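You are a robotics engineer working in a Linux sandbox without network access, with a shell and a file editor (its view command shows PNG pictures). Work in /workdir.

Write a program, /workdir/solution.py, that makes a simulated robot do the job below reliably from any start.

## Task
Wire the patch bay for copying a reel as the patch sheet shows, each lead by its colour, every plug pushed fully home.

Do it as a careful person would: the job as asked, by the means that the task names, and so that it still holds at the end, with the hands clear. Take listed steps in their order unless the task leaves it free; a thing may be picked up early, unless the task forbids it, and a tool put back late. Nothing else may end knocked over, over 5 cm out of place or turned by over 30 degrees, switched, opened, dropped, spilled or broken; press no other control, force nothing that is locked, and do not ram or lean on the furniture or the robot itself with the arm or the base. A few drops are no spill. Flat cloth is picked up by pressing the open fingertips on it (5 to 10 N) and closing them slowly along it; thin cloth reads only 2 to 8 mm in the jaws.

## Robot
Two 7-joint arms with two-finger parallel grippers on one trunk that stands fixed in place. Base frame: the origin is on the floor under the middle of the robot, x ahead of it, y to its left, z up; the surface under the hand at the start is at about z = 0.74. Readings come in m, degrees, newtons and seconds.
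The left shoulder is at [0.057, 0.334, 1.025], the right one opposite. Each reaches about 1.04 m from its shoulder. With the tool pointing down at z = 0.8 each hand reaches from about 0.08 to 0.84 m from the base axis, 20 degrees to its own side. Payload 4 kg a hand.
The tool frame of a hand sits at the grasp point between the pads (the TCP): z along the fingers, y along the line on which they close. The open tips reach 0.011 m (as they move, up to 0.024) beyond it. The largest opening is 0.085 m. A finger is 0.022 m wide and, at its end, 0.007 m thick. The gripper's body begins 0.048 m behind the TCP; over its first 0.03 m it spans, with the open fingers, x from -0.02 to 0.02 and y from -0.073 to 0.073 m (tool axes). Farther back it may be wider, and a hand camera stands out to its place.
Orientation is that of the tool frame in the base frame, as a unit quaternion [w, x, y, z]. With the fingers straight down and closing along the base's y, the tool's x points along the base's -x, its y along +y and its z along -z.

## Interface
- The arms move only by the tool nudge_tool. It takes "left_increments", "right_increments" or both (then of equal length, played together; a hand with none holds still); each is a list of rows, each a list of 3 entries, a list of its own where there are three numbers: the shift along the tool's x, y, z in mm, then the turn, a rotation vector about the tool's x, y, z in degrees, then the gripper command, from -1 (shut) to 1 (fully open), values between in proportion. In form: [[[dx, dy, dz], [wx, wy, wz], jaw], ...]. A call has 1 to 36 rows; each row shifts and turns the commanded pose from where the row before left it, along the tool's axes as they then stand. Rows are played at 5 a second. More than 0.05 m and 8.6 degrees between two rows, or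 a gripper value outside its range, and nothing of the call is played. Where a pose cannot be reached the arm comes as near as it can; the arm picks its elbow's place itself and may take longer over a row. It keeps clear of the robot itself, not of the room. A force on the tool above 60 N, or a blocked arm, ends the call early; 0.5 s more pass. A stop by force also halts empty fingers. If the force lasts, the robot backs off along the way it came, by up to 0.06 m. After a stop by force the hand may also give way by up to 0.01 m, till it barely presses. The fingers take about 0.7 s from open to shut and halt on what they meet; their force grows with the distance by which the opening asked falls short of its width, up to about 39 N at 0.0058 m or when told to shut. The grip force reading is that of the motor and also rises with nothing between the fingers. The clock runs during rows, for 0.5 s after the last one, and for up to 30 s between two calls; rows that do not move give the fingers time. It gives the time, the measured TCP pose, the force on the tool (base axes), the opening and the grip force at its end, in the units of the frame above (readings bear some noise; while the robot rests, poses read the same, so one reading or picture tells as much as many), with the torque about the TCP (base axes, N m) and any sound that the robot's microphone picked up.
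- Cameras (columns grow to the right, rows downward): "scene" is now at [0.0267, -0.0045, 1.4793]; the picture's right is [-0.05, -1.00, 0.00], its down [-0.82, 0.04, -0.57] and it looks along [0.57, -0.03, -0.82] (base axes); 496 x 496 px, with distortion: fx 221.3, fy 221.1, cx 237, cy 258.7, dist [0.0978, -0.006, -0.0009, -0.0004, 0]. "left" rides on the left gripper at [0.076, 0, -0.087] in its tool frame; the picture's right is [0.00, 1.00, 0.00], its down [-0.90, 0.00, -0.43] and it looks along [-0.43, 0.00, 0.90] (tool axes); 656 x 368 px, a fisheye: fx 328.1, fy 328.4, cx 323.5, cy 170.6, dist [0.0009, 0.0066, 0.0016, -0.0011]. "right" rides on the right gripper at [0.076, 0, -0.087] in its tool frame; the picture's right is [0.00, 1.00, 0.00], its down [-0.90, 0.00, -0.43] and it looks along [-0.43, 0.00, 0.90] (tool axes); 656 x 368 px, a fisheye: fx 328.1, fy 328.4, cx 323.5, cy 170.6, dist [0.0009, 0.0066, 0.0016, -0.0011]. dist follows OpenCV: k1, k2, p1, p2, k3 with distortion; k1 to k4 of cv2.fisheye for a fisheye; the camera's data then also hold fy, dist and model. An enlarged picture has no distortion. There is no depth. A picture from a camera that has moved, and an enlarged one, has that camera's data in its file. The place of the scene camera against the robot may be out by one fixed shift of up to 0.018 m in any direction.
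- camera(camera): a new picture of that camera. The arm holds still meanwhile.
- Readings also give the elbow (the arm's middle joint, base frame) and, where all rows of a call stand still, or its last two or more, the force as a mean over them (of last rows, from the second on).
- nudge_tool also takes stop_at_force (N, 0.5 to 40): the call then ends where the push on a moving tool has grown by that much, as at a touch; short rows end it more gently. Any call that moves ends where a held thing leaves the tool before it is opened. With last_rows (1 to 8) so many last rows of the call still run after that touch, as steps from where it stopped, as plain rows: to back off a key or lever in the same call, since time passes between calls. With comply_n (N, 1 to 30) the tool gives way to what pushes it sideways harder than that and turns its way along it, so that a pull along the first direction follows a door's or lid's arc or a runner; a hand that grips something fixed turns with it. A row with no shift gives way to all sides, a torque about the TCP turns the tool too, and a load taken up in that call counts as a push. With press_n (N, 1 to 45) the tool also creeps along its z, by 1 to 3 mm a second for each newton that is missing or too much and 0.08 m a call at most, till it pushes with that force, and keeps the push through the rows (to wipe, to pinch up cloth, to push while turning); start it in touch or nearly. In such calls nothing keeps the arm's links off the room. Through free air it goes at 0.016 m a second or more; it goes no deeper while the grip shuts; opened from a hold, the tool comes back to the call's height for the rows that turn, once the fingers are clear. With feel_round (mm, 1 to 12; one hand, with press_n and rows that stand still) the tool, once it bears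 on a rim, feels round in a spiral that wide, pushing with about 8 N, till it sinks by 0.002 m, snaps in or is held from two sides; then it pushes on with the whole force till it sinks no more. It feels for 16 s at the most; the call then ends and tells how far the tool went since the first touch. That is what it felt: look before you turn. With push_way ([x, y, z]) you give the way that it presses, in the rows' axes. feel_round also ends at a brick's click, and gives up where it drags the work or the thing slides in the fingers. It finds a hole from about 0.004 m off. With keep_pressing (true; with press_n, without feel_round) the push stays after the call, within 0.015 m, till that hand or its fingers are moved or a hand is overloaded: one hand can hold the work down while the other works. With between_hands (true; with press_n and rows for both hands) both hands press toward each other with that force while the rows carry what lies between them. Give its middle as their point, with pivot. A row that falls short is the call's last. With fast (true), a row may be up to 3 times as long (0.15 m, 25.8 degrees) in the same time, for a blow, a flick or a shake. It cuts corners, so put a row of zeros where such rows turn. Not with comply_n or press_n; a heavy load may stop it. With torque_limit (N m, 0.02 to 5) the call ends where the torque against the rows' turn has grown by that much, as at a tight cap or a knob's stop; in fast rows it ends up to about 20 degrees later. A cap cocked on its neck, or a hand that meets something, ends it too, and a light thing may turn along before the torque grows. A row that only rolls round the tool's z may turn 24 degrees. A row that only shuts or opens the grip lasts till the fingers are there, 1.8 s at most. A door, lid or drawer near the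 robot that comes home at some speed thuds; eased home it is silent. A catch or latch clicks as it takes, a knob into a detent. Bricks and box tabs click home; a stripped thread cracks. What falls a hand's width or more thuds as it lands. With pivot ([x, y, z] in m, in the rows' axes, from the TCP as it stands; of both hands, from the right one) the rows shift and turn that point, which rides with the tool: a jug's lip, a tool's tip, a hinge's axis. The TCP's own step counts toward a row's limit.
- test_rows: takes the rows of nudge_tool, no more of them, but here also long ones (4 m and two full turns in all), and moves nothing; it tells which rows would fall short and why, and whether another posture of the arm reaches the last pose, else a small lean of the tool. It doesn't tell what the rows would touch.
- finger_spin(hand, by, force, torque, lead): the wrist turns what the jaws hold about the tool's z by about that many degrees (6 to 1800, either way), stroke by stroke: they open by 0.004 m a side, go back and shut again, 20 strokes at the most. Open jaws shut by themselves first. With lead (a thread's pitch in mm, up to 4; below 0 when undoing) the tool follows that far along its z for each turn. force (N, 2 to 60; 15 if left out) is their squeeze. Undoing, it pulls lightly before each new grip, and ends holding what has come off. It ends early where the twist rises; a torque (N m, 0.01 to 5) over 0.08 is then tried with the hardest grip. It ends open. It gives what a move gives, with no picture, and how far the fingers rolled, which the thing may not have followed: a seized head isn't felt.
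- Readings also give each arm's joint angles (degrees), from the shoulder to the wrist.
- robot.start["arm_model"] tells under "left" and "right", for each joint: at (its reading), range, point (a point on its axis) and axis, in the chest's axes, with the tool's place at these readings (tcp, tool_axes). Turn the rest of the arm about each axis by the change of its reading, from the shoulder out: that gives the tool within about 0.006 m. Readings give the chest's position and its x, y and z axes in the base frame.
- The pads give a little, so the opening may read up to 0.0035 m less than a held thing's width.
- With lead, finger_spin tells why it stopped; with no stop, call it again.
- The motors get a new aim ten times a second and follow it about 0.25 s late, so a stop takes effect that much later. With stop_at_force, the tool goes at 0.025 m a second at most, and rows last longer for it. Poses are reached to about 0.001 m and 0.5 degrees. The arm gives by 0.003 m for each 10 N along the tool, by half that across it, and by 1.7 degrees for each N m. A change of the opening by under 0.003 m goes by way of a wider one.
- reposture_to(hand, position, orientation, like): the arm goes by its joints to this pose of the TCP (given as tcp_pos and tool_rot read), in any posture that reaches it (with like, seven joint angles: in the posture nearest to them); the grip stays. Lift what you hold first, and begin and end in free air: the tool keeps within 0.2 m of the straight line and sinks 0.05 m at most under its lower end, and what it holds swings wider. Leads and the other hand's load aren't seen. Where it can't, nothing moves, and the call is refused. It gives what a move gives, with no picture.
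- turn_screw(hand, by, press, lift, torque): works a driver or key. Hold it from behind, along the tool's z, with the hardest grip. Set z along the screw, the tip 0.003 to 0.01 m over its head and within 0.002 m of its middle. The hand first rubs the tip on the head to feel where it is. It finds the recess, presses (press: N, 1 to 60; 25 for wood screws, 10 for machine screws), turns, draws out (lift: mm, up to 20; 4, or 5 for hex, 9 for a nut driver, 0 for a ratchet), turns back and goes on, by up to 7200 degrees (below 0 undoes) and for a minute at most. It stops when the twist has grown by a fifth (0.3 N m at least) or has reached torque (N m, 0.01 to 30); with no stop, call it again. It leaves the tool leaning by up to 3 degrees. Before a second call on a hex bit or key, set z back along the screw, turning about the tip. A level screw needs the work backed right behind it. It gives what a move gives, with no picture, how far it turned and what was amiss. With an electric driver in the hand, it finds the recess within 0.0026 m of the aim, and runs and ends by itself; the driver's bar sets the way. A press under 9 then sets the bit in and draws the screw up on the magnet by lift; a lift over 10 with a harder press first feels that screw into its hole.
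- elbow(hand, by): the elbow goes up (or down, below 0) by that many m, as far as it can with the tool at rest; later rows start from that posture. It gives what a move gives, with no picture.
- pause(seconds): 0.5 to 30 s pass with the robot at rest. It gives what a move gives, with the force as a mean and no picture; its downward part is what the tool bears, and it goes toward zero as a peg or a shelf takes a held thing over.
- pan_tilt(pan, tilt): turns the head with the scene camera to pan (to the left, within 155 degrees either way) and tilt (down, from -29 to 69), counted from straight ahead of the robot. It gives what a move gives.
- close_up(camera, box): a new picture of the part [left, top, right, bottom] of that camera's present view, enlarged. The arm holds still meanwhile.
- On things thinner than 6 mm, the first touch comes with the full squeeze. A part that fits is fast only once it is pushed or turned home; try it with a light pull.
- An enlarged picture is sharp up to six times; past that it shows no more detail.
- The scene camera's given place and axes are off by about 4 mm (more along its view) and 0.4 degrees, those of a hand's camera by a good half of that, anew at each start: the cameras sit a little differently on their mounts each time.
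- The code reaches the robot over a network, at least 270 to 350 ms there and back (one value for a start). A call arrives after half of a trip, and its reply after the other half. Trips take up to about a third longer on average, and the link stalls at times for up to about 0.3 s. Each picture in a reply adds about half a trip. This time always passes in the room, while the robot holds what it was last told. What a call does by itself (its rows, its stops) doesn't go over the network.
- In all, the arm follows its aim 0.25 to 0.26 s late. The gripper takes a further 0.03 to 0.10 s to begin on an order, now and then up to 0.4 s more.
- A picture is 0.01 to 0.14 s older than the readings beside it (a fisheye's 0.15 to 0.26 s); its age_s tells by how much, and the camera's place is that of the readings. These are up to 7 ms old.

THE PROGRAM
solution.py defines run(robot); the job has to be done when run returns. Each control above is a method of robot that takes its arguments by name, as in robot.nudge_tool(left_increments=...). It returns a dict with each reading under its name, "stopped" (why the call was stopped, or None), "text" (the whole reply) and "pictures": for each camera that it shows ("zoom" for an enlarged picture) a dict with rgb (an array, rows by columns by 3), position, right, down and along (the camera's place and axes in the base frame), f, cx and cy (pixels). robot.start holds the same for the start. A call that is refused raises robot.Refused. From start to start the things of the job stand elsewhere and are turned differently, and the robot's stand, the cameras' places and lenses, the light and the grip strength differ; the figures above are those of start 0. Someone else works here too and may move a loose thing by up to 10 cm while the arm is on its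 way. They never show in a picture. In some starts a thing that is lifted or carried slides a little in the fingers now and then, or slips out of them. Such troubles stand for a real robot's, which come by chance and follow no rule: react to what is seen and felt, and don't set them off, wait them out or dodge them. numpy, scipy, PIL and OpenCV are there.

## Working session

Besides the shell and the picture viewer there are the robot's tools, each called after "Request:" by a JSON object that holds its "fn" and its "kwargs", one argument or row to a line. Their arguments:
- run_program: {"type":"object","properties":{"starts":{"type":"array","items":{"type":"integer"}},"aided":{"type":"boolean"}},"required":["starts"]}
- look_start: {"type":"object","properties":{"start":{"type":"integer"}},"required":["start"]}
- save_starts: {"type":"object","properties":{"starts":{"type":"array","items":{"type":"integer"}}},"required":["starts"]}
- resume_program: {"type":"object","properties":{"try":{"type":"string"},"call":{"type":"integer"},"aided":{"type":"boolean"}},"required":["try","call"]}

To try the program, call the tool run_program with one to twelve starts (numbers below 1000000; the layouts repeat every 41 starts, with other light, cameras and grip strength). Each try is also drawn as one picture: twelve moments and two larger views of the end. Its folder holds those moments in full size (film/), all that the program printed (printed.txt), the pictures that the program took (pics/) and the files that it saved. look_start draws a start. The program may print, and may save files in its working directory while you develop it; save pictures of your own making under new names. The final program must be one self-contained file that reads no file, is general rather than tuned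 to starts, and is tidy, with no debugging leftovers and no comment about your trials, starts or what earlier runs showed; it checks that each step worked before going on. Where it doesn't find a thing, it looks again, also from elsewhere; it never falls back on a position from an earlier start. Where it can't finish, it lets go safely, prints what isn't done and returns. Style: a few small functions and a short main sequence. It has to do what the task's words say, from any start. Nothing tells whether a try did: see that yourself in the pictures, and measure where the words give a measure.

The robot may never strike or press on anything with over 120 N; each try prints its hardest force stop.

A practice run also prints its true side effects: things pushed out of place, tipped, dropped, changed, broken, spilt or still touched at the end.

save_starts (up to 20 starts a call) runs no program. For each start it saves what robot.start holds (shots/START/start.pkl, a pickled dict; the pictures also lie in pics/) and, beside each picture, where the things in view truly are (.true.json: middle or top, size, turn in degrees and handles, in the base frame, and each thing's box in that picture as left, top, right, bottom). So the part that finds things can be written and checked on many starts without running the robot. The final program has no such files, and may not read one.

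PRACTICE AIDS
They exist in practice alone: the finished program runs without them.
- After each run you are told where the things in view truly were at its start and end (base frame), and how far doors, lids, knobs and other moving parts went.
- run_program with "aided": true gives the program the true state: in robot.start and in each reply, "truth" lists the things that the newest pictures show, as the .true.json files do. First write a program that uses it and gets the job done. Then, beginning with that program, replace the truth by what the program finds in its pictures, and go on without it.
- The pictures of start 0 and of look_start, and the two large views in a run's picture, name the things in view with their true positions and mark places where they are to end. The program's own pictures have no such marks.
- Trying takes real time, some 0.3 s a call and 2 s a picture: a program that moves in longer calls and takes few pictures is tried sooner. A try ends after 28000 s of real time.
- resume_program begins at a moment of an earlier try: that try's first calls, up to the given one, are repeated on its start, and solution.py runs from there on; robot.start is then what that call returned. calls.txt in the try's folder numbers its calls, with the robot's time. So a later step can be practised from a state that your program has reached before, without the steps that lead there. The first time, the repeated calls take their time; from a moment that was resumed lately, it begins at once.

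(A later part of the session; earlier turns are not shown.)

View /workdir/v/a.png

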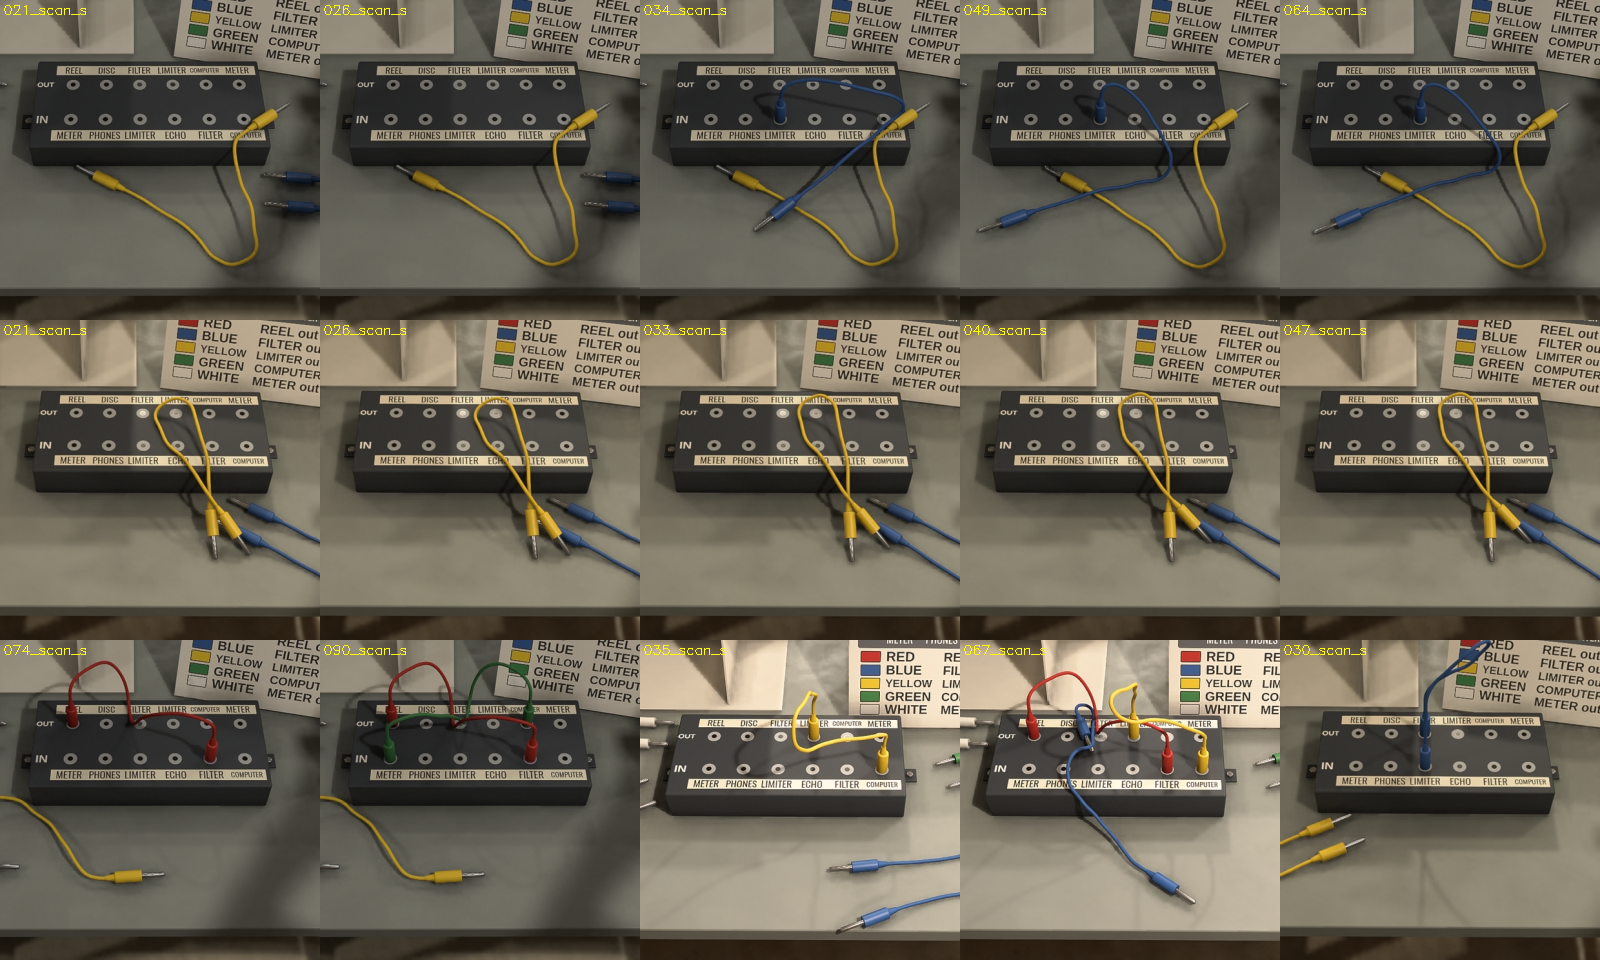

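```bash
cd /workdir; wc -l src/*.py old_*.py dev.py; cat mk.sh; cat src/a_head.py
```

```text
  127 src/a_head.py
  268 src/b_vision.py
  180 src/c_robot.py
   61 src/d_plan.py
  402 src/e_job.py
  307 old_onehand.py
   83 old_plan.py
  331 old_twohand.py
   92 dev.py
 1851 total
#!/bin/bash
# mk.sh [extra python lines]: development build
cd /workdir
(cat src/*.py; echo; echo '_TRACE="survey scan inspect pick_up take unplug catch sight_hanging lay_down insert plug_first plug_second wire check".split()'; cat dev.py; echo "$1") > solution.py
python -m py_compile solution.py
"""Wire the patch bay as the patch sheet shows.

Each plug is gripped where it lies with the hand at a slant, stood upright and pushed
into its socket until it snaps. Lengths are in metres and angles in degrees.
"""
from collections import namedtuple
from contextlib import suppress
from itertools import product

import cv2
import numpy as np
from scipy.ndimage import map_coordinates
from scipy.optimize import least_squares, minimize
from scipy.spatial.transform import Rotation

TABLE_Z = 0.74
UP = np.array([0.0, 0.0, 1.0])

# The bay: its height, the spacing of its sockets, and the radius of the ring round each.
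BAY_HEIGHT, COLUMN_GAP, ROW_GAP, RING = 0.05, 0.047, 0.060, 0.009
SOCKETS = np.array([[(0.5 - row) * ROW_GAP, (2.5 - column) * COLUMN_GAP, 0.0]
                    for row in range(2) for column in range(6)])
BAY_OUTLINE = ((-0.075, 0.075), (-0.150, 0.168))

# A plug: the lengths of its pin, barrel and strain relief, and its radii.
PIN, BARREL, RELIEF = 0.030, 0.034, 0.012
PIN_RADIUS, BARREL_RADIUS, CORD_RADIUS = 0.0031, 0.0075, 0.0023

# The sheet: its size and lean, and its diagram's width and lower and upper edge.
SHEET_WIDTH, SHEET_HEIGHT, SHEET_LEAN = 0.42, 0.297, 30.0
DIAGRAM = (0.395, 0.116, 0.262)

# Each lead's log(red/green) and log(blue/green) against the grey of the table.
HUES = {"red": (1.1, -0.1), "blue": (-0.37, 0.44), "yellow": (0.10, -0.75),
        "green": (-0.52, -0.41), "white": (0.0, 0.0)}

# The robot: its jaws' opening, a height above all on the table, and an arm's joints at rest.
FULL_OPENING, CLEAR_Z = 0.085, TABLE_Z + 0.36
REST_JOINTS = [-88, 23, -65, 85, 3, 93, 113]
SHOULDER, HAND_LENGTH, WRIST_SPAN = np.array([0.057, 0.334, 1.025]), 0.31, (0.27, 0.71)

# The grip for plugging in: the hand's tilt against the plug, and the plug's axis and tip in it.
SLANT = 30.0
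PLUG_AXIS = np.array([np.sin(np.radians(SLANT)), 0.0, np.cos(np.radians(SLANT))])
TIP = np.array([0.0195, 0.0, 0.0619])

# How far behind the bay's middle the hands may go; the stands are beyond that.
REAR = 0.14

# Where, from the bay, the middle of a hanging plug is to be.
HANG = np.array([-0.14, 0.0, 0.017])

# Where a pin feels for its socket, and where it comes down between the cords on each try.
PECKS = [(a * 0.0018, 0.0, 0.0) for a in (0, 1, -1, 2, -2, 3, -3, 4, -4)]
PECKS += [(a * 0.0018, b * 0.0016, 0.0) for a in (0, 1, -1, 2, -2) for b in (1, -1)]
DIVES = [(0.0, 0.0, 0.0), (0.03, 0.0, 0.0), (0.0, 0.025, 0.0), (0.0, -0.025, 0.0), (-0.03, 0.0, 0.0)]

Grip = namedtuple("Grip", "plug pose opening tilt")


class Plug(namedtuple("Plug", "centre axis score")):
    """The middle of a plug's barrel, the way its pin points, and how well it was seen."""

    @property
    def heading(self):
        return np.degrees(np.arctan2(self.axis[1], self.axis[0]))

    def dip(self, heading):
        return np.degrees(np.arctan2(-self.axis[2], self.axis @ direction(heading)))


class Pose(namedtuple("Pose", "position heading dip")):
    """A pose of a tool whose jaws are level."""

    def shifted(self, shift):
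        return self._replace(position=self.position + shift)

    def raised(self, height):
        return self.shifted(height * UP)

    def withdrawn(self, distance):
        return self.shifted(-distance * direction(self.heading, self.dip))


class Trouble(Exception):
    """A step did not work out."""


def turn_z(angle):
    c, s = np.cos(np.radians(angle)), np.sin(np.radians(angle))
    return np.array([[c, -s, 0.0], [s, c, 0.0], [0.0, 0.0, 1.0]])


def direction(heading, dip=0.0):
    """The unit vector at a heading about z, pointing below the horizontal by dip."""
    h, d = np.broadcast_arrays(np.radians(heading), np.radians(dip))
    return np.stack([np.cos(h) * np.cos(d), np.sin(h) * np.cos(d), -np.sin(d)], axis=-1)


def tool_axes(heading, dip):
    """The tool pointing along direction(heading, dip) with its jaws level; the camera
    is on top at dip 0 and on the side of the heading at dip 90."""
    x, z = direction(heading, dip - 90), direction(heading, dip)
    return np.column_stack([x, np.cross(z, x), z])


def wrap(angle):
    return (angle + 180) % 360 - 180


def unit(vector):
    return vector / np.maximum(np.linalg.norm(vector, axis=-1, keepdims=True), 1e-9)


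class Place:
    """Where an upright thing stands and how it is turned."""

    def __init__(self, x, y, z, turn):
        self.origin, self.turn, self.axes = np.array([x, y, z]), turn, turn_z(turn)

    def to_base(self, points):
        return self.origin + np.asarray(points) @ self.axes.T

    def to_own(self, points):
        return (np.asarray(points) - self.origin) @ self.axes
```

```bash
cd /workdir; cat src/c_robot.py src/d_plan.py
```

```text
# ---------------------------------------------------------------- the robot

class Camera:
    """One of the robot's cameras, with what has been learnt about its mount and colour cast."""

    def __init__(self, robot, name):
        self.robot, self.name = robot, name
        self.correction, self.grey = np.zeros(6), np.zeros(2)
        self.refresh()

    def refresh(self):
        self.lens = self.robot.camera(camera=self.name)["pictures"][self.name]
        self.position = self.lens["position"]
        self.axes = np.column_stack([self.lens[k] for k in ("right", "down", "along")])

    def look(self, point, radius):
        """An enlarged view of what lies within that radius of the point."""
        lens, (height, width) = self.lens, self.lens["rgb"].shape[:2]
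        seen = (point - self.position) @ self.axes + radius * direction([45, 135, 225, 315]) * 2 ** 0.5
        off = np.linalg.norm(seen[:, :2], axis=1)
        angle = np.arctan2(off, seen[:, 2])
        if lens.get("model") != "fisheye":
            angle = np.tan(np.minimum(angle, 1.1))
        pixels = [lens["cx"], lens["cy"]] + (lens["f"] * angle / off)[:, None] * seen[:, :2]
        low = np.clip(pixels.min(axis=0), 0, [width - 40, height - 40])
        high = np.clip(pixels.max(axis=0), low + 40, [width, height])
        reply = self.robot.close_up(camera=self.name, box=[int(v) for v in (*low, *high)])
        return View(reply["pictures"]["zoom"], self.correction, self.grey)


class Arms:
    """Plays rows on one hand or both, and keeps the latest readings and what was heard."""

    def __init__(self, robot):
        self.robot, self.reading, self.sounds = robot, robot.pause(seconds=0.5), ""

    def play(self, rows, **stops):
        """Play {hand: rows}; tells whether they were stopped."""
        for first in range(0, max(map(len, rows.values())), 36):
            self.reading = self.robot.nudge_tool(**{f"{hand.side}_increments": rows[hand][first:first + 36]
                                                    for hand in rows}, **stops)
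            self.sounds += self.reading.get("heard") or ""
            for hand in rows:
                hand.parked = False
            if self.reading["stopped"]:
                return True
        return False

    def move(self, ways, step=0.04, **stops):
        """Take each hand of {hand: poses} through free air by way of its poses, in step."""
        counts = np.max([hand.counts(poses, step) for hand, poses in ways.items()], axis=0)
        stopped = self.play({hand: hand.rows(poses, counts) for hand, poses in ways.items()}, **stops)
        for hand, poses in ways.items():
            if stopped or np.linalg.norm(hand.frame()[0] - poses[-1].position) > 0.015:
                raise Trouble(f"the {hand.side} hand did not get where it was sent")

    def carry(self, ways):
        """Move slowly, and stop if a cord catches on something."""
        self.move(ways, stop_at_force=6)


class Hand:
    """One arm with its gripper and camera."""

    def __init__(self, arms, side):
        self.arms, self.robot, self.side, self.sign = arms, arms.robot, side, 1 if side == "left" else -1
        self.opening, self.parked = self.read("gripper_width"), False
        self.camera = Camera(self.robot, side)
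        position, axes = self.frame()
        self.mount = (self.camera.position - position) @ axes, axes.T @ self.camera.axes
        self.bay, self.tilt = None, SLANT

    def read(self, name):
        return self.arms.reading[f"{self.side}_{name}"]

    def frame(self):
        w, x, y, z = self.read("tool_rot")
        return np.array(self.read("tcp_pos")), Rotation.from_quat([x, y, z, w]).as_matrix()

    def pose(self):
        position, axes = self.frame()
        heading = np.degrees(np.arctan2(axes[0, 1], -axes[1, 1]))
        dip = np.degrees(np.arctan2(-axes[2, 2], axes[:, 2] @ direction(heading)))
        return Pose(position, heading, dip)

    def holds(self):
        return self.opening == 0 and 0.004 < self.read("gripper_width") < 0.0165

    def jaw(self):
        return float(np.clip(2 * self.opening / FULL_OPENING - 1, -1, 1))

    def legs(self, poses):
        """The way through these poses as (start, change) pairs of x, y, z, heading and dip,
        with the headings kept within the turn that the wrist can cover."""
        stations = [np.r_[pose.position, wrap(pose.heading + 60 * self.sign) - 60 * self.sign, pose.dip]
                    for pose in (self.pose(), *poses)]
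        return list(zip(stations, np.diff(stations, axis=0)))

    def counts(self, poses, step, turn=7.5):
        """How many rows each leg of the way takes."""
        return [int(max(np.linalg.norm(change[:3]) / step, np.linalg.norm(change[3:]) / turn)) + 1
                for _, change in self.legs(poses)]

    def rows(self, poses, counts):
        (position, axes), rows = self.frame(), []
        for (start, change), count in zip(self.legs(poses), counts):
            for between in start + np.arange(1, count + 1)[:, None] / count * change:
                new_axes = tool_axes(*between[3:])
                spin = Rotation.from_matrix(axes.T @ new_axes).as_rotvec(degrees=True)
                rows.append([(1000 * (between[:3] - position) @ axes).tolist(), spin.tolist(), self.jaw()])
                position, axes = between[:3], new_axes
        return rows

    def spans(self, *poses):
        """Whether the wrist is neither too near to the shoulder nor too far from it."""
        shoulder = SHOULDER * [1, self.sign, 1]
        return all(WRIST_SPAN[0] < np.linalg.norm(pose.withdrawn(HAND_LENGTH).position - shoulder) < WRIST_SPAN[1]
                   for pose in poses)

    def reaches(self, *poses):
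        rows = {f"{self.side}_increments": self.rows(poses, self.counts(poses, 0.25, 60))}
        return self.spans(*poses) and "short" not in self.robot.test_rows(**rows)["text"]

    def move(self, *poses, step=0.04):
        self.arms.move({self: poses}, step)

    def carry(self, *poses):
        self.arms.carry({self: poses})

    def glide(self, shift):
        """Move by the shift so smoothly that what hangs from the hand does not begin to swing."""
        self.move(*[self.pose().shifted((1 - np.cos(a)) / 2 * shift) for a in np.linspace(0, np.pi, 36)])

    def settle(self, pose, within=0.0003):
        """Go to the pose and take out what error is left."""
        for _ in range(4):
            self.move(pose)
            if np.linalg.norm(self.frame()[0] - pose.position) < within:
                break

    def press(self, rise, force):
        """Go up or down slowly until the push has grown by that force."""
        poses = [self.pose().raised(rise)]
        self.arms.play({self: self.rows(poses, self.counts(poses, 0.002))}, stop_at_force=force)

    def grip(self, opening):
        self.opening = opening
        self.arms.play({self: [[[0, 0, 0], [0, 0, 0], self.jaw()]]})

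    def look(self, point, radius):
        position, axes = self.frame()
        self.camera.position, self.camera.axes = position + axes @ self.mount[0], axes @ self.mount[1]
        return self.camera.look(point, radius)

    def viewpoint(self, point, heading, dip, distance):
        """The pose at which the camera faces the point from that distance."""
        offset, axes = self.mount
        return Pose(point - tool_axes(heading, dip) @ (offset + distance * axes[:, 2]), heading, dip)

    def park(self):
        """Go up and out to the side, where the head's camera sees past the arm."""
        if self.parked:
            return
        position, axes = self.frame()
        lift = np.array([min(position[0], 0.45), position[1], max(position[2], CLEAR_Z)]) - position
        count = int(np.linalg.norm(lift) / 0.04) + 1
        self.opening = max(self.opening, 0.03)
        self.arms.play({self: [[(1000 * lift @ axes / count).tolist(), [0, 0, 0], self.jaw()]] * count})
        rest = Pose(np.array([0.35, 0.5 * self.sign, CLEAR_Z]), -90 * self.sign, 70)
        x, y, z, w = Rotation.from_matrix(tool_axes(rest.heading, rest.dip)).as_quat()
        for _ in range(2):
            try:
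                self.arms.reading = self.robot.reposture_to(hand=self.side, position=rest.position.tolist(),
                                                            orientation=[w, x, y, z], like=REST_JOINTS)
                break
            except self.robot.Refused:
                self.arms.play({self: self.rows([rest], self.counts([rest], 0.04))})
        self.parked = True


# ---------------------------------------------------------------- room for the hand

def plug_balls(plug):
    """A plug as balls (x, y, z, radius)."""
    parts = [(a, BARREL_RADIUS) for a in np.linspace(-0.013, 0.013, 7)]
    parts += [(BARREL / 2 + a, PIN_RADIUS) for a in np.linspace(0.004, PIN - 0.003, 6)]
    parts += [(-BARREL / 2 - a, 0.004) for a in (0.004, 0.009)]
    along, radius = np.array(parts).T
    return np.column_stack([plug.centre + along[:, None] * plug.axis, radius])


def lattice(xs, ys, zs):
    return np.stack(np.meshgrid(xs, ys, zs), axis=-1).reshape(-1, 3)


def balls(points, radius):
    return np.column_stack([points.reshape(-1, 3), np.full(points.size // 3, radius)])


def clearance(pose, opening, obstacles):
    """The least distance between the hand and the balls."""
    pad = opening / 2
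    boxes = np.array([[-0.011, pad, -0.013, 0.011, pad + 0.007, 0.024],      # pad
                      [-0.009, pad, -0.013, 0.009, pad + 0.013, 0.020],      # finger
                      [-0.015, pad, -0.035, 0.015, pad + 0.035, -0.012],     # knuckle
                      [-0.020, 0.0, -0.100, 0.020, 0.072, -0.032],           # links and body
                      [-0.055, 0.0, -0.122, 0.000, 0.020, -0.085],           # connector
                      [0.000, 0.0, -0.170, 0.100, 0.046, -0.084],            # cameras
                      [-0.048, 0.0, -0.360, 0.048, 0.048, -0.100]])          # wrist
    own = (obstacles[:, :3] - pose.position) @ tool_axes(pose.heading, pose.dip)
    own[:, 1] = np.abs(own[:, 1])
    outside = np.maximum(boxes[:, None, :3] - own, own - boxes[:, None, 3:])
    return (np.linalg.norm(np.maximum(outside, 0), axis=2) - obstacles[:, 3]).min()


def grip_pose(plug, heading, tilt, along=0.0):
    """The pose at that heading that holds the plug near the pads' ends, tilted against its axis."""
    lean = plug.dip(heading)
    sin, cos = np.sin(np.radians(tilt)), np.cos(np.radians(tilt))
    back = 0.024 * cos + 0.011 * sin - 0.010
    above = 0.024 * sin + 0.011 * abs(cos) - BARREL_RADIUS
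    offset = along * plug.axis - back * direction(heading, lean) + above * direction(heading, lean - 90)
    return Pose(plug.centre + offset, heading, tilt + lean)


def grips(plug, obstacles, tilts, alongs=(0.0,)):
    """Grips that have room, best first."""
    obstacles = np.vstack([obstacles, plug_balls(plug)])
    obstacles = obstacles[np.linalg.norm(obstacles[:, :3] - plug.centre, axis=1) < 0.42]
    found = []
    for rank, (along, tilt) in enumerate(product(alongs, tilts)):
        options = []
        for opening, aside in ((0.022, 0), (0.020, 0), (0.020, 0.001), (0.020, -0.001), (0.015, 0)):
            pose = grip_pose(plug, plug.heading, tilt, along).shifted(aside * direction(plug.heading + 90))
            options.append((min(clearance(pose, opening, obstacles), 0.008), opening, pose))
        room, opening, pose = max(options, key=lambda option: option[:2])
        if room > 0.001:
            found.append((min(room, 0.003) - 0.0001 * rank, Grip(plug, pose, opening, tilt)))
    return [grip for _, grip in sorted(found, key=lambda pair: -pair[0])]
```

```bash
cd /workdir; cat src/e_job.py
```

```text
# ---------------------------------------------------------------- the job

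class Job:
    """The robot, and what is known about the things on the table."""

    def __init__(self, robot):
        self.robot, self.arms = robot, Arms(robot)
        self.hands = [Hand(self.arms, "left"), Hand(self.arms, "right")]
        self.filled = {}

    def other(self, hand):
        return self.hands[hand is self.hands[0]]

    def park(self):
        for hand in self.hands:
            hand.park()

    def survey(self):
        """Find the bay, learn the cameras' mounts from it, and read the sheet."""
        self.park()
        self.robot.pan_tilt(pan=0, tilt=52)
        self.head = Camera(self.robot, "scene")
        for x, y in ((0.6, -0.02), (0.6, 0.25), (0.6, -0.3), (0.8, 0.0), (0.4, 0.0)):
            around = np.array([x, y, TABLE_Z + BAY_HEIGHT])
            view = self.head.look(around, 0.28)
            rough = find_bay(view, around, 0.3)
            if rough is not None:
                break
        else:
            raise Trouble("the patch bay is not in sight")
        self.head.grey = np.median(view.tones()[1], axis=(0, 1))
        for hand in self.hands:
            self.calibrate(hand, rough)
        self.bay = self.hands[0].bay
        self.level = self.bay.origin[2] - BAY_HEIGHT + BARREL_RADIUS
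        spread = np.r_[[1e-5] * 4, [0.01] * 3, [0.005] * 3]
        self.head.correction = fit_bay_and_camera([(view.picture, ring_pixels(view, rough))], self.bay, spread)[1]
        for x, y, radius in ((0.16, -0.27, 0.33), (0.16, -0.1, 0.4), (0.16, 0.27, 0.33), (0.16, -0.4, 0.4)):
            found = read_sheet(self.head.look(self.bay.to_base([x, y, 0.08]), radius))
            if found:
                self.sheet, self.wiring = found
                return
        raise Trouble("the patch sheet cannot be read")

    def calibrate(self, hand, bay):
        spread, sightings = np.r_[0.02, 0.02, 0.0005, 3, [0.003] * 3, [0.005] * 3], []
        hand.grip(FULL_OPENING)
        for heading, dip, distance in ((90, 65, 0.33), (60, 50, 0.26), (135, 90, 0.22), (180, 115, 0.30), (180, 100, 0.19)):
            hand.move(hand.viewpoint(bay.origin, bay.turn - heading * hand.sign, dip, distance))
            view = hand.look(bay.origin, 0.15)
            seen = seen if sightings else find_bay(view, bay.origin, 0.2) or bay
            rings = ring_pixels(view, seen)
            if len(rings) >= 4:
                if not sightings:
                    hand.camera.grey = np.median(view.tones()[1], axis=(0, 1))
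                sightings.append((view.picture, rings))
                seen, hand.camera.correction = fit_bay_and_camera(sightings, bay, spread)
        if len(sightings) < 3:
            raise Trouble(f"the {hand.side} camera cannot make out the sockets")
        hand.bay = seen
        hand.park()

    def seated(self, socket):
        return Plug(self.bay.to_base(SOCKETS[socket]) + BARREL / 2 * UP, -UP, 1.0)

    def obstacles(self, but=None):
        """What a hand has to keep clear of, as balls."""
        (front, back), (right, left) = BAY_OUTLINE
        bay = lattice(np.linspace(front, back, 16), np.linspace(right, left, 32), np.linspace(-0.045, 0, 5))
        rear = lattice([REAR + 0.005], np.arange(-0.7, 0.7, 0.025), np.arange(-0.04, 0.23, 0.025))
        sheet = on_sheet(self.sheet, np.linspace(-0.5, 0.5, 21)[:, None] * SHEET_WIDTH,
                         np.linspace(0, SHEET_HEIGHT, 15))
        loose = [plug for plugs in self.loose.values() for plug in plugs
                 if plug.score > 0.75 and np.linalg.norm(plug.centre - but.centre) > 0.01]
        return np.vstack([balls(self.bay.to_base(bay), 0.004), balls(self.bay.to_base(rear), 0.012),
                          balls(sheet, 0.015), *map(plug_balls, loose + [self.seated(k) for k in self.filled])])

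    def is_loose(self, plug, colour):
        """Whether what the head's camera sees is neither a seated plug nor behind the bay."""
        ray = unit(plug.centre - self.head.position)
        seated = [self.seated(k).centre for k in self.filled if self.filled[k] == colour]
        return (-0.3 < self.bay.to_own(plug.centre)[0] < REAR
                and all(np.linalg.norm(np.cross(p - plug.centre, ray)) > 0.014 for p in seated))

    def scan(self):
        """Note where the head's camera sees loose plugs."""
        self.park()
        self.loose = {colour: [] for colour in HUES}
        for y in (0.0, 0.33, -0.33):
            point = self.bay.to_base([-0.07, y, -BAY_HEIGHT])
            view = self.head.look(point, 0.22)
            for colour in HUES:
                plugs = Search([view], colour, point).plugs([self.level], [0], 0.4)
                self.loose[colour] = distinct(self.loose[colour] + [p for p in plugs if self.is_loose(p, colour)])

    def inspect(self, hand, point):
        """Look at what lies round that point from two places, and note the plugs there."""
        views = []
        x, y, _ = self.bay.to_own(point)
        hand.opening = FULL_OPENING
        for shift in (0.0, -0.09):
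            below = self.bay.to_base([min(x + 0.03, REAR - 0.1), y, -BAY_HEIGHT])
            below[0] = max(below[0], 0.42) + shift
            pose = hand.viewpoint(below, -90 * hand.sign, 65, 0.29)
            hand.move(*([pose.raised(0.1)] if hand.parked else []), pose)
            views.append(hand.look(point, 0.09))
        seen = {}
        for colour in HUES:
            search, seen[colour] = Search(views, colour, point), []
            for plug in search.plugs(self.level + np.arange(0, 0.11, 0.004), [-25, 0, 25, 50, 75], 0.55):
                if plug.centre[2] < self.level + 0.004:
                    plug = search.refine(Plug(np.r_[plug.centre[:2], self.level], direction(plug.heading), 0))
                if plug.score > 0.65 and all(np.linalg.norm(self.seated(k).centre - plug.centre) > 0.014
                                             for k in self.filled):
                    seen[colour].append(plug)
            afar = [plug for plug in self.loose[colour] if np.linalg.norm(plug.centre - point) > 0.06]
            self.loose[colour] = distinct(seen[colour] + afar)
        return seen

    def empty_sockets(self, colour):
        return [socket for socket in self.wiring[colour] if socket not in self.filled]

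    def mouth(self, hand, socket):
        """The best pose in which the hand holds the pin's tip at the socket's mouth, or None."""
        seated = [self.seated(k) for k in self.filled if k != socket]
        obstacles = np.vstack([*map(plug_balls, seated), *[balls(p.centre + 0.04 * UP, 0.003) for p in seated],
                               np.zeros((1, 4))])
        options = []
        for turn in range(110, 230, 10):
            heading = self.bay.turn - turn * hand.sign
            pose = Pose(hand.bay.to_base(SOCKETS[socket]) - tool_axes(heading, SLANT + 90) @ TIP, heading, SLANT + 90)
            room = min(clearance(pose.raised(-PIN), 0.024, obstacles), 0.01)
            if room > 0.002 and hand.spans(pose.raised(0.07), pose.raised(-PIN)):
                options.append((room - abs(turn - 180) / 20000, pose))
        return max(options, key=lambda option: option[0])[1] if options else None

    def all_grips(self, hand, plugs):
        """The hand's grips on the plugs, best first: at the slant if there is room, else from above."""
        plugs = sorted(plugs, key=lambda plug: plug.centre[0] - 0.5 * plug.score)
        around = [self.obstacles(but=plug) for plug in plugs]
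        for plug, obstacles in zip(plugs, around):
            if plug.axis[2] == 0 and abs(wrap(plug.heading + 90 * hand.sign)) < 80:
                yield from grips(plug, obstacles, [SLANT])
        for alongs in ([0.0], [-0.006, 0.014, 0.036]):
            for plug, obstacles in zip(plugs, around):
                tilts = [np.clip(dip - plug.dip(plug.heading), 50, 130) for dip in (80, 60, 100)]
                yield from grips(plug, obstacles, tilts, alongs)

    def hands_for(self, plug):
        """The hands that reach the plug, the better suited one first."""
        able = [hand for hand in self.hands
                if any(hand.spans(grip_pose(plug, plug.heading, tilt)) for tilt in (SLANT, 60, 80, 100))]
        return sorted(able, key=lambda hand: hand.sign * (plug.axis[1] - 4 * plug.centre[1]))

    def pick_up(self, colour):
        """Find a loose plug of that colour and grip it."""
        self.scan()
        for rough in self.loose[colour][:3]:
            for hand in self.hands_for(rough):
                self.other(hand).park()
                plugs = self.inspect(hand, rough.centre)[colour][:2]
                if not plugs:
                    break
                for grip in self.all_grips(hand, plugs):
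                    if hand.reaches(grip.pose.raised(0.15), grip.pose, *self.way_up(hand, grip.pose, grip.tilt)):
                        return self.take(hand, grip, colour)
        raise Trouble(f"no {colour} plug can be found that a hand can grip")

    def take(self, hand, grip, colour):
        """Go down to the plug, see that it is still there, and grip it."""
        hand.opening = grip.opening + 0.015
        hand.move(grip.pose.raised(0.15), grip.pose.raised(0.045))
        now = Search([hand.look(grip.plug.centre, 0.05)], colour, grip.plug.centre).refine(grip.plug)
        print("  relook", round(now.score, 2), 1000 * (now.centre - grip.plug.centre), wrap(now.heading - grip.plug.heading))
        if now.score < 0.5 or np.linalg.norm(now.centre - grip.plug.centre) > 0.005:
            raise Trouble(f"the {colour} plug has moved")
        hand.opening = grip.opening
        hand.settle(grip.pose.raised(0.018), 0.0006)
        hand.press(-0.021 if grip.plug.axis[2] == 0 else -0.019, 3)
        self.close(hand, grip.tilt)

    def close(self, hand, tilt=SLANT):
        hand.grip(0.0)
        self.held(hand)
        hand.tilt = tilt
        if not hand.holds() or (tilt == SLANT and hand.read("gripper_width") < 0.012):
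            self.release(hand)
            raise Trouble(f"the {hand.side} hand has missed the plug")

    def release(self, hand):
        hand.grip(0.026)
        pose = hand.pose()
        hand.move(pose.withdrawn(0.08) if pose.dip > 60 else pose.raised(0.1), step=0.025)
        hand.park()

    def held(self, hand):
        position, axes = hand.frame()
        hand.look(position + axes @ (TIP - 0.038 * PLUG_AXIS), 0.045)

    def unplug(self, colour):
        """Draw out the one plug of a lead that is in, so as to lift the lead by it."""
        socket, = set(self.wiring[colour]) & set(self.filled)
        self.park()
        for hand in sorted(self.hands, key=lambda hand: -hand.sign * self.seated(socket).centre[1]):
            mouth = self.mouth(hand, socket)
            if mouth:
                hand.opening = 0.026
                hand.move(mouth.withdrawn(0.08).raised(0.1), mouth.withdrawn(0.08).raised(-PIN))
                hand.carry(mouth.raised(-PIN))
                del self.filled[socket]
                self.close(hand)
                return hand.press(PIN + 0.01, 35)
        raise Trouble(f"no hand reaches socket {socket}")

    def over(self, hand, point, tilt):
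        """The pose from which a lead's free plug hangs with its middle at the point."""
        heading = self.bay.turn - 85 * hand.sign
        steep = np.clip((tilt - SLANT) / 60, 0, 1)
        return Pose(point + (0.05 - 0.065 * steep) * direction(heading) + (0.405 + 0.025 * steep) * UP, heading, 0.0)

    def way_up(self, hand, start, tilt):
        """The poses that lift a lead by one plug until the other hangs in front of the bay."""
        end, up = self.over(hand, self.bay.to_base(HANG), tilt), start.raised(0.12)
        return [up, end._replace(position=np.r_[end.position[0], up.position[1], end.position[2]]), end]

    def calm(self, holder):
        """Stop the hanging plug's swing against the bay's front, and ease it away again."""
        ahead = direction(self.bay.turn)
        holder.move(holder.pose().shifted(0.085 * ahead), step=0.006)
        self.robot.pause(seconds=3)
        holder.glide(-0.04 * ahead)
        holder.glide(-0.045 * ahead)

    def sight_hanging(self, hand, colour):
        """The hanging plug as the hand sees it from two sides, or None."""
        point, views = self.bay.to_base(HANG), []
        hand.opening = FULL_OPENING
        for turn, distance in ((145, 0.24), (205, 0.22)):
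            pose = hand.viewpoint(point, self.bay.turn - turn * hand.sign, SLANT + 90, distance)
            hand.move(*([pose.raised(0.1)] if hand.parked else []), pose)
            views.append(hand.look(point, 0.07))
        plugs = Search(views, colour, point).plugs(point[2] + np.arange(-0.06, 0.07, 0.003), [90, 75, 60], 0.5)
        return plugs[0] if plugs else None

    def catch(self, holder, colour):
        """Lift the lead, and grip its hanging plug with the other hand."""
        hand = self.other(holder)
        hand.park()
        holder.carry(*self.way_up(holder, holder.pose(), holder.tilt)[2 * (holder.frame()[0][2] > CLEAR_Z + 0.05):])
        for _ in range(3):
            self.calm(holder)
            plug = self.sight_hanging(hand, colour)
            if plug and plug.score > 0.75 and plug.axis[2] < -0.93:
                break
            rise = self.bay.to_base(HANG)[2] - plug.centre[2] if plug else 0.0
            holder.move(holder.pose().raised(rise), step=0.006)
        else:
            hand.park()
            self.lay_down(holder)
            raise Trouble(f"the {colour} plug does not hang still and free")
        pose = grip_pose(plug, self.bay.turn - 180 * hand.sign, SLANT)
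        hand.opening = 0.04
        hand.move(pose.shifted(0.05 * direction(pose.heading)), pose.shifted(0.02 * direction(pose.heading)))
        hand.settle(pose)
        now = Search([hand.look(plug.centre, 0.045)], colour, plug.centre).refine(plug)
        print("  relook", _fmt(now), 1000 * (now.centre - plug.centre))
        self.close(hand)

    def lay_down(self, hand):
        """Lower the held plug on to the table in front of the bay, and let go."""
        here = hand.pose()
        y = hand.sign * min(hand.sign * self.bay.to_own(here.position)[1] + 0.2 * (here.position[2] > CLEAR_Z), 0.22)
        spot = Plug(self.bay.to_base([-0.16, y, BARREL_RADIUS - BAY_HEIGHT]), direction(self.bay.turn - 90 * hand.sign), 1)
        down = grip_pose(spot, spot.heading, max(hand.tilt, 45))
        up = here.raised(max(TABLE_Z + 0.18 - here.position[2], 0))
        try:
            hand.carry(up, up._replace(position=np.r_[down.position[0], up.position[1:]]), down.raised(0.1), down.raised(0.03))
            hand.press(-0.035, 3)
        finally:
            self.release(hand)

    def find_socket(self, hand, mouth):
        """Peck round the socket until the pin goes in."""
        height = 0.008
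        for offset in PECKS:
            hand.settle(mouth.raised(height).shifted(turn_z(mouth.heading) @ offset))
            hand.press(-height - 0.012, 9)
            height = hand.frame()[0][2] - mouth.position[2]
            print("peck", offset, round(1000 * height, 1), hand.read("force"))
            if height < -0.007:
                return
            hand.move(hand.pose().raised(0.004))
            height += 0.004
        raise Trouble("the pin does not find its socket")

    def snaps(self, hand):
        """Push the plug down; tells whether it was heard to snap home."""
        hand.press(-0.028, 30)
        print("home", round(1000 * (hand.frame()[0][2] - self.bay.origin[2]), 1), hand.read("force"), self.arms.sounds)
        return "snap" in self.arms.sounds

    def insert(self, hand, mouth):
        """Push the held plug home. If a cord gets under it, come down again from another side."""
        for dive in DIVES:
            aside = mouth.shifted(turn_z(mouth.heading) @ dive)
            hand.carry(aside.raised(0.07), aside.raised(0.01), mouth.raised(0.01))
            self.held(hand)
            self.arms.sounds = ""
            self.find_socket(hand, mouth)
            if self.snaps(hand):
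                return
            if not any(dive):
                hand.grip(0.022)
                hand.move(hand.pose().raised(0.005))
                self.close(hand)
                mouth = mouth.raised(0.005)
                if self.snaps(hand):
                    return
            mouth = mouth._replace(position=np.r_[hand.frame()[0][:2], mouth.position[2]])
            hand.press(0.045, 25)
        raise Trouble("the plug does not snap home")

    def plug_first(self, hand, holder, colour):
        """The lower hand plugs in while the other follows it with the lead's other end."""
        sockets = sorted(self.wiring[colour], key=lambda k: (-hand.sign * SOCKETS[k][1], k))
        pairs = [pair for pair in (sockets, sockets[::-1]) if self.mouth(hand, pair[0]) and self.mouth(holder, pair[1])]
        if not pairs:
            raise Trouble(f"the hands do not reach the {colour} lead's sockets")
        socket = pairs[0][0]
        mouth, here, hung = self.mouth(hand, socket), hand.pose(), holder.pose()
        way = [here.raised(mouth.position[2] + 0.07 - here.position[2]), mouth.raised(0.07)]
        beside = [Pose(pose.position + [0.0, 0.09 * holder.sign, 0.22], self.bay.turn - 60 * holder.sign, 0.0) for pose in way]
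        try:
            self.arms.carry({hand: way, holder: beside})
            self.insert(hand, mouth)
            self.filled[socket] = colour
        except Trouble:
            if hand.holds() and holder.holds():
                self.arms.carry({hand: [hand.pose().raised(0.07), way[0], here], holder: [holder.pose(), beside[0], hung]})
                self.release(hand)
            raise
        self.release(hand)

    def plug_second(self, hand, colour):
        socket, = self.empty_sockets(colour)
        mouth = self.mouth(hand, socket)
        try:
            if not mouth:
                raise Trouble(f"the {hand.side} hand does not reach socket {socket}")
            self.insert(hand, mouth)
        except Trouble:
            if hand.holds():
                self.lay_down(hand)
            raise
        self.filled[socket] = colour
        self.release(hand)

    def step(self, colour):
        """Do what comes next for that lead, by what the hands hold and what is plugged in."""
        holding = sorted((hand for hand in self.hands if hand.holds()), key=lambda hand: hand.frame()[0][2])
        one_is_in = len(self.empty_sockets(colour)) == 1
        if not holding:
            (self.unplug if one_is_in else self.pick_up)(colour)
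        elif len(holding) == 1:
            (self.plug_second if one_is_in else self.catch)(holding[0], colour)
        elif holding[1].tilt == SLANT:
            self.plug_first(*holding, colour)
        else:
            self.lay_down(holding[1])

    def next_lead(self, tries):
        """The unfinished lead that has been tried least; of those, the one that lies nearest."""
        self.scan()
        nearest = {colour: min([plug.centre[0] for plug in self.loose[colour][:2]] + [9]) for colour in HUES}
        return min((colour for colour in HUES if self.empty_sockets(colour)),
                   key=lambda colour: (tries[colour], nearest[colour] + (colour == "white")), default=None)

    def wire(self, colour):
        """Plug in both ends of the lead, or leave it after a few troubles."""
        troubles = 0
        while self.empty_sockets(colour) and troubles < 3:
            try:
                self.step(colour)
            except Trouble as trouble:
                print("Not done:", trouble)
                troubles += 1
        for hand in sorted(self.hands, key=lambda hand: hand.frame()[0][2]):
            if hand.holds():
                with suppress(Trouble):
                    self.lay_down(hand)


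def run(robot):
    job = Job(robot)
    job.survey()
    tries = dict.fromkeys(HUES, 0)
    while (colour := job.next_lead(tries)) and tries[colour] < 1:
        tries[colour] += 1
        job.wire(colour)
    print("FILLED", len(job.filled))
```

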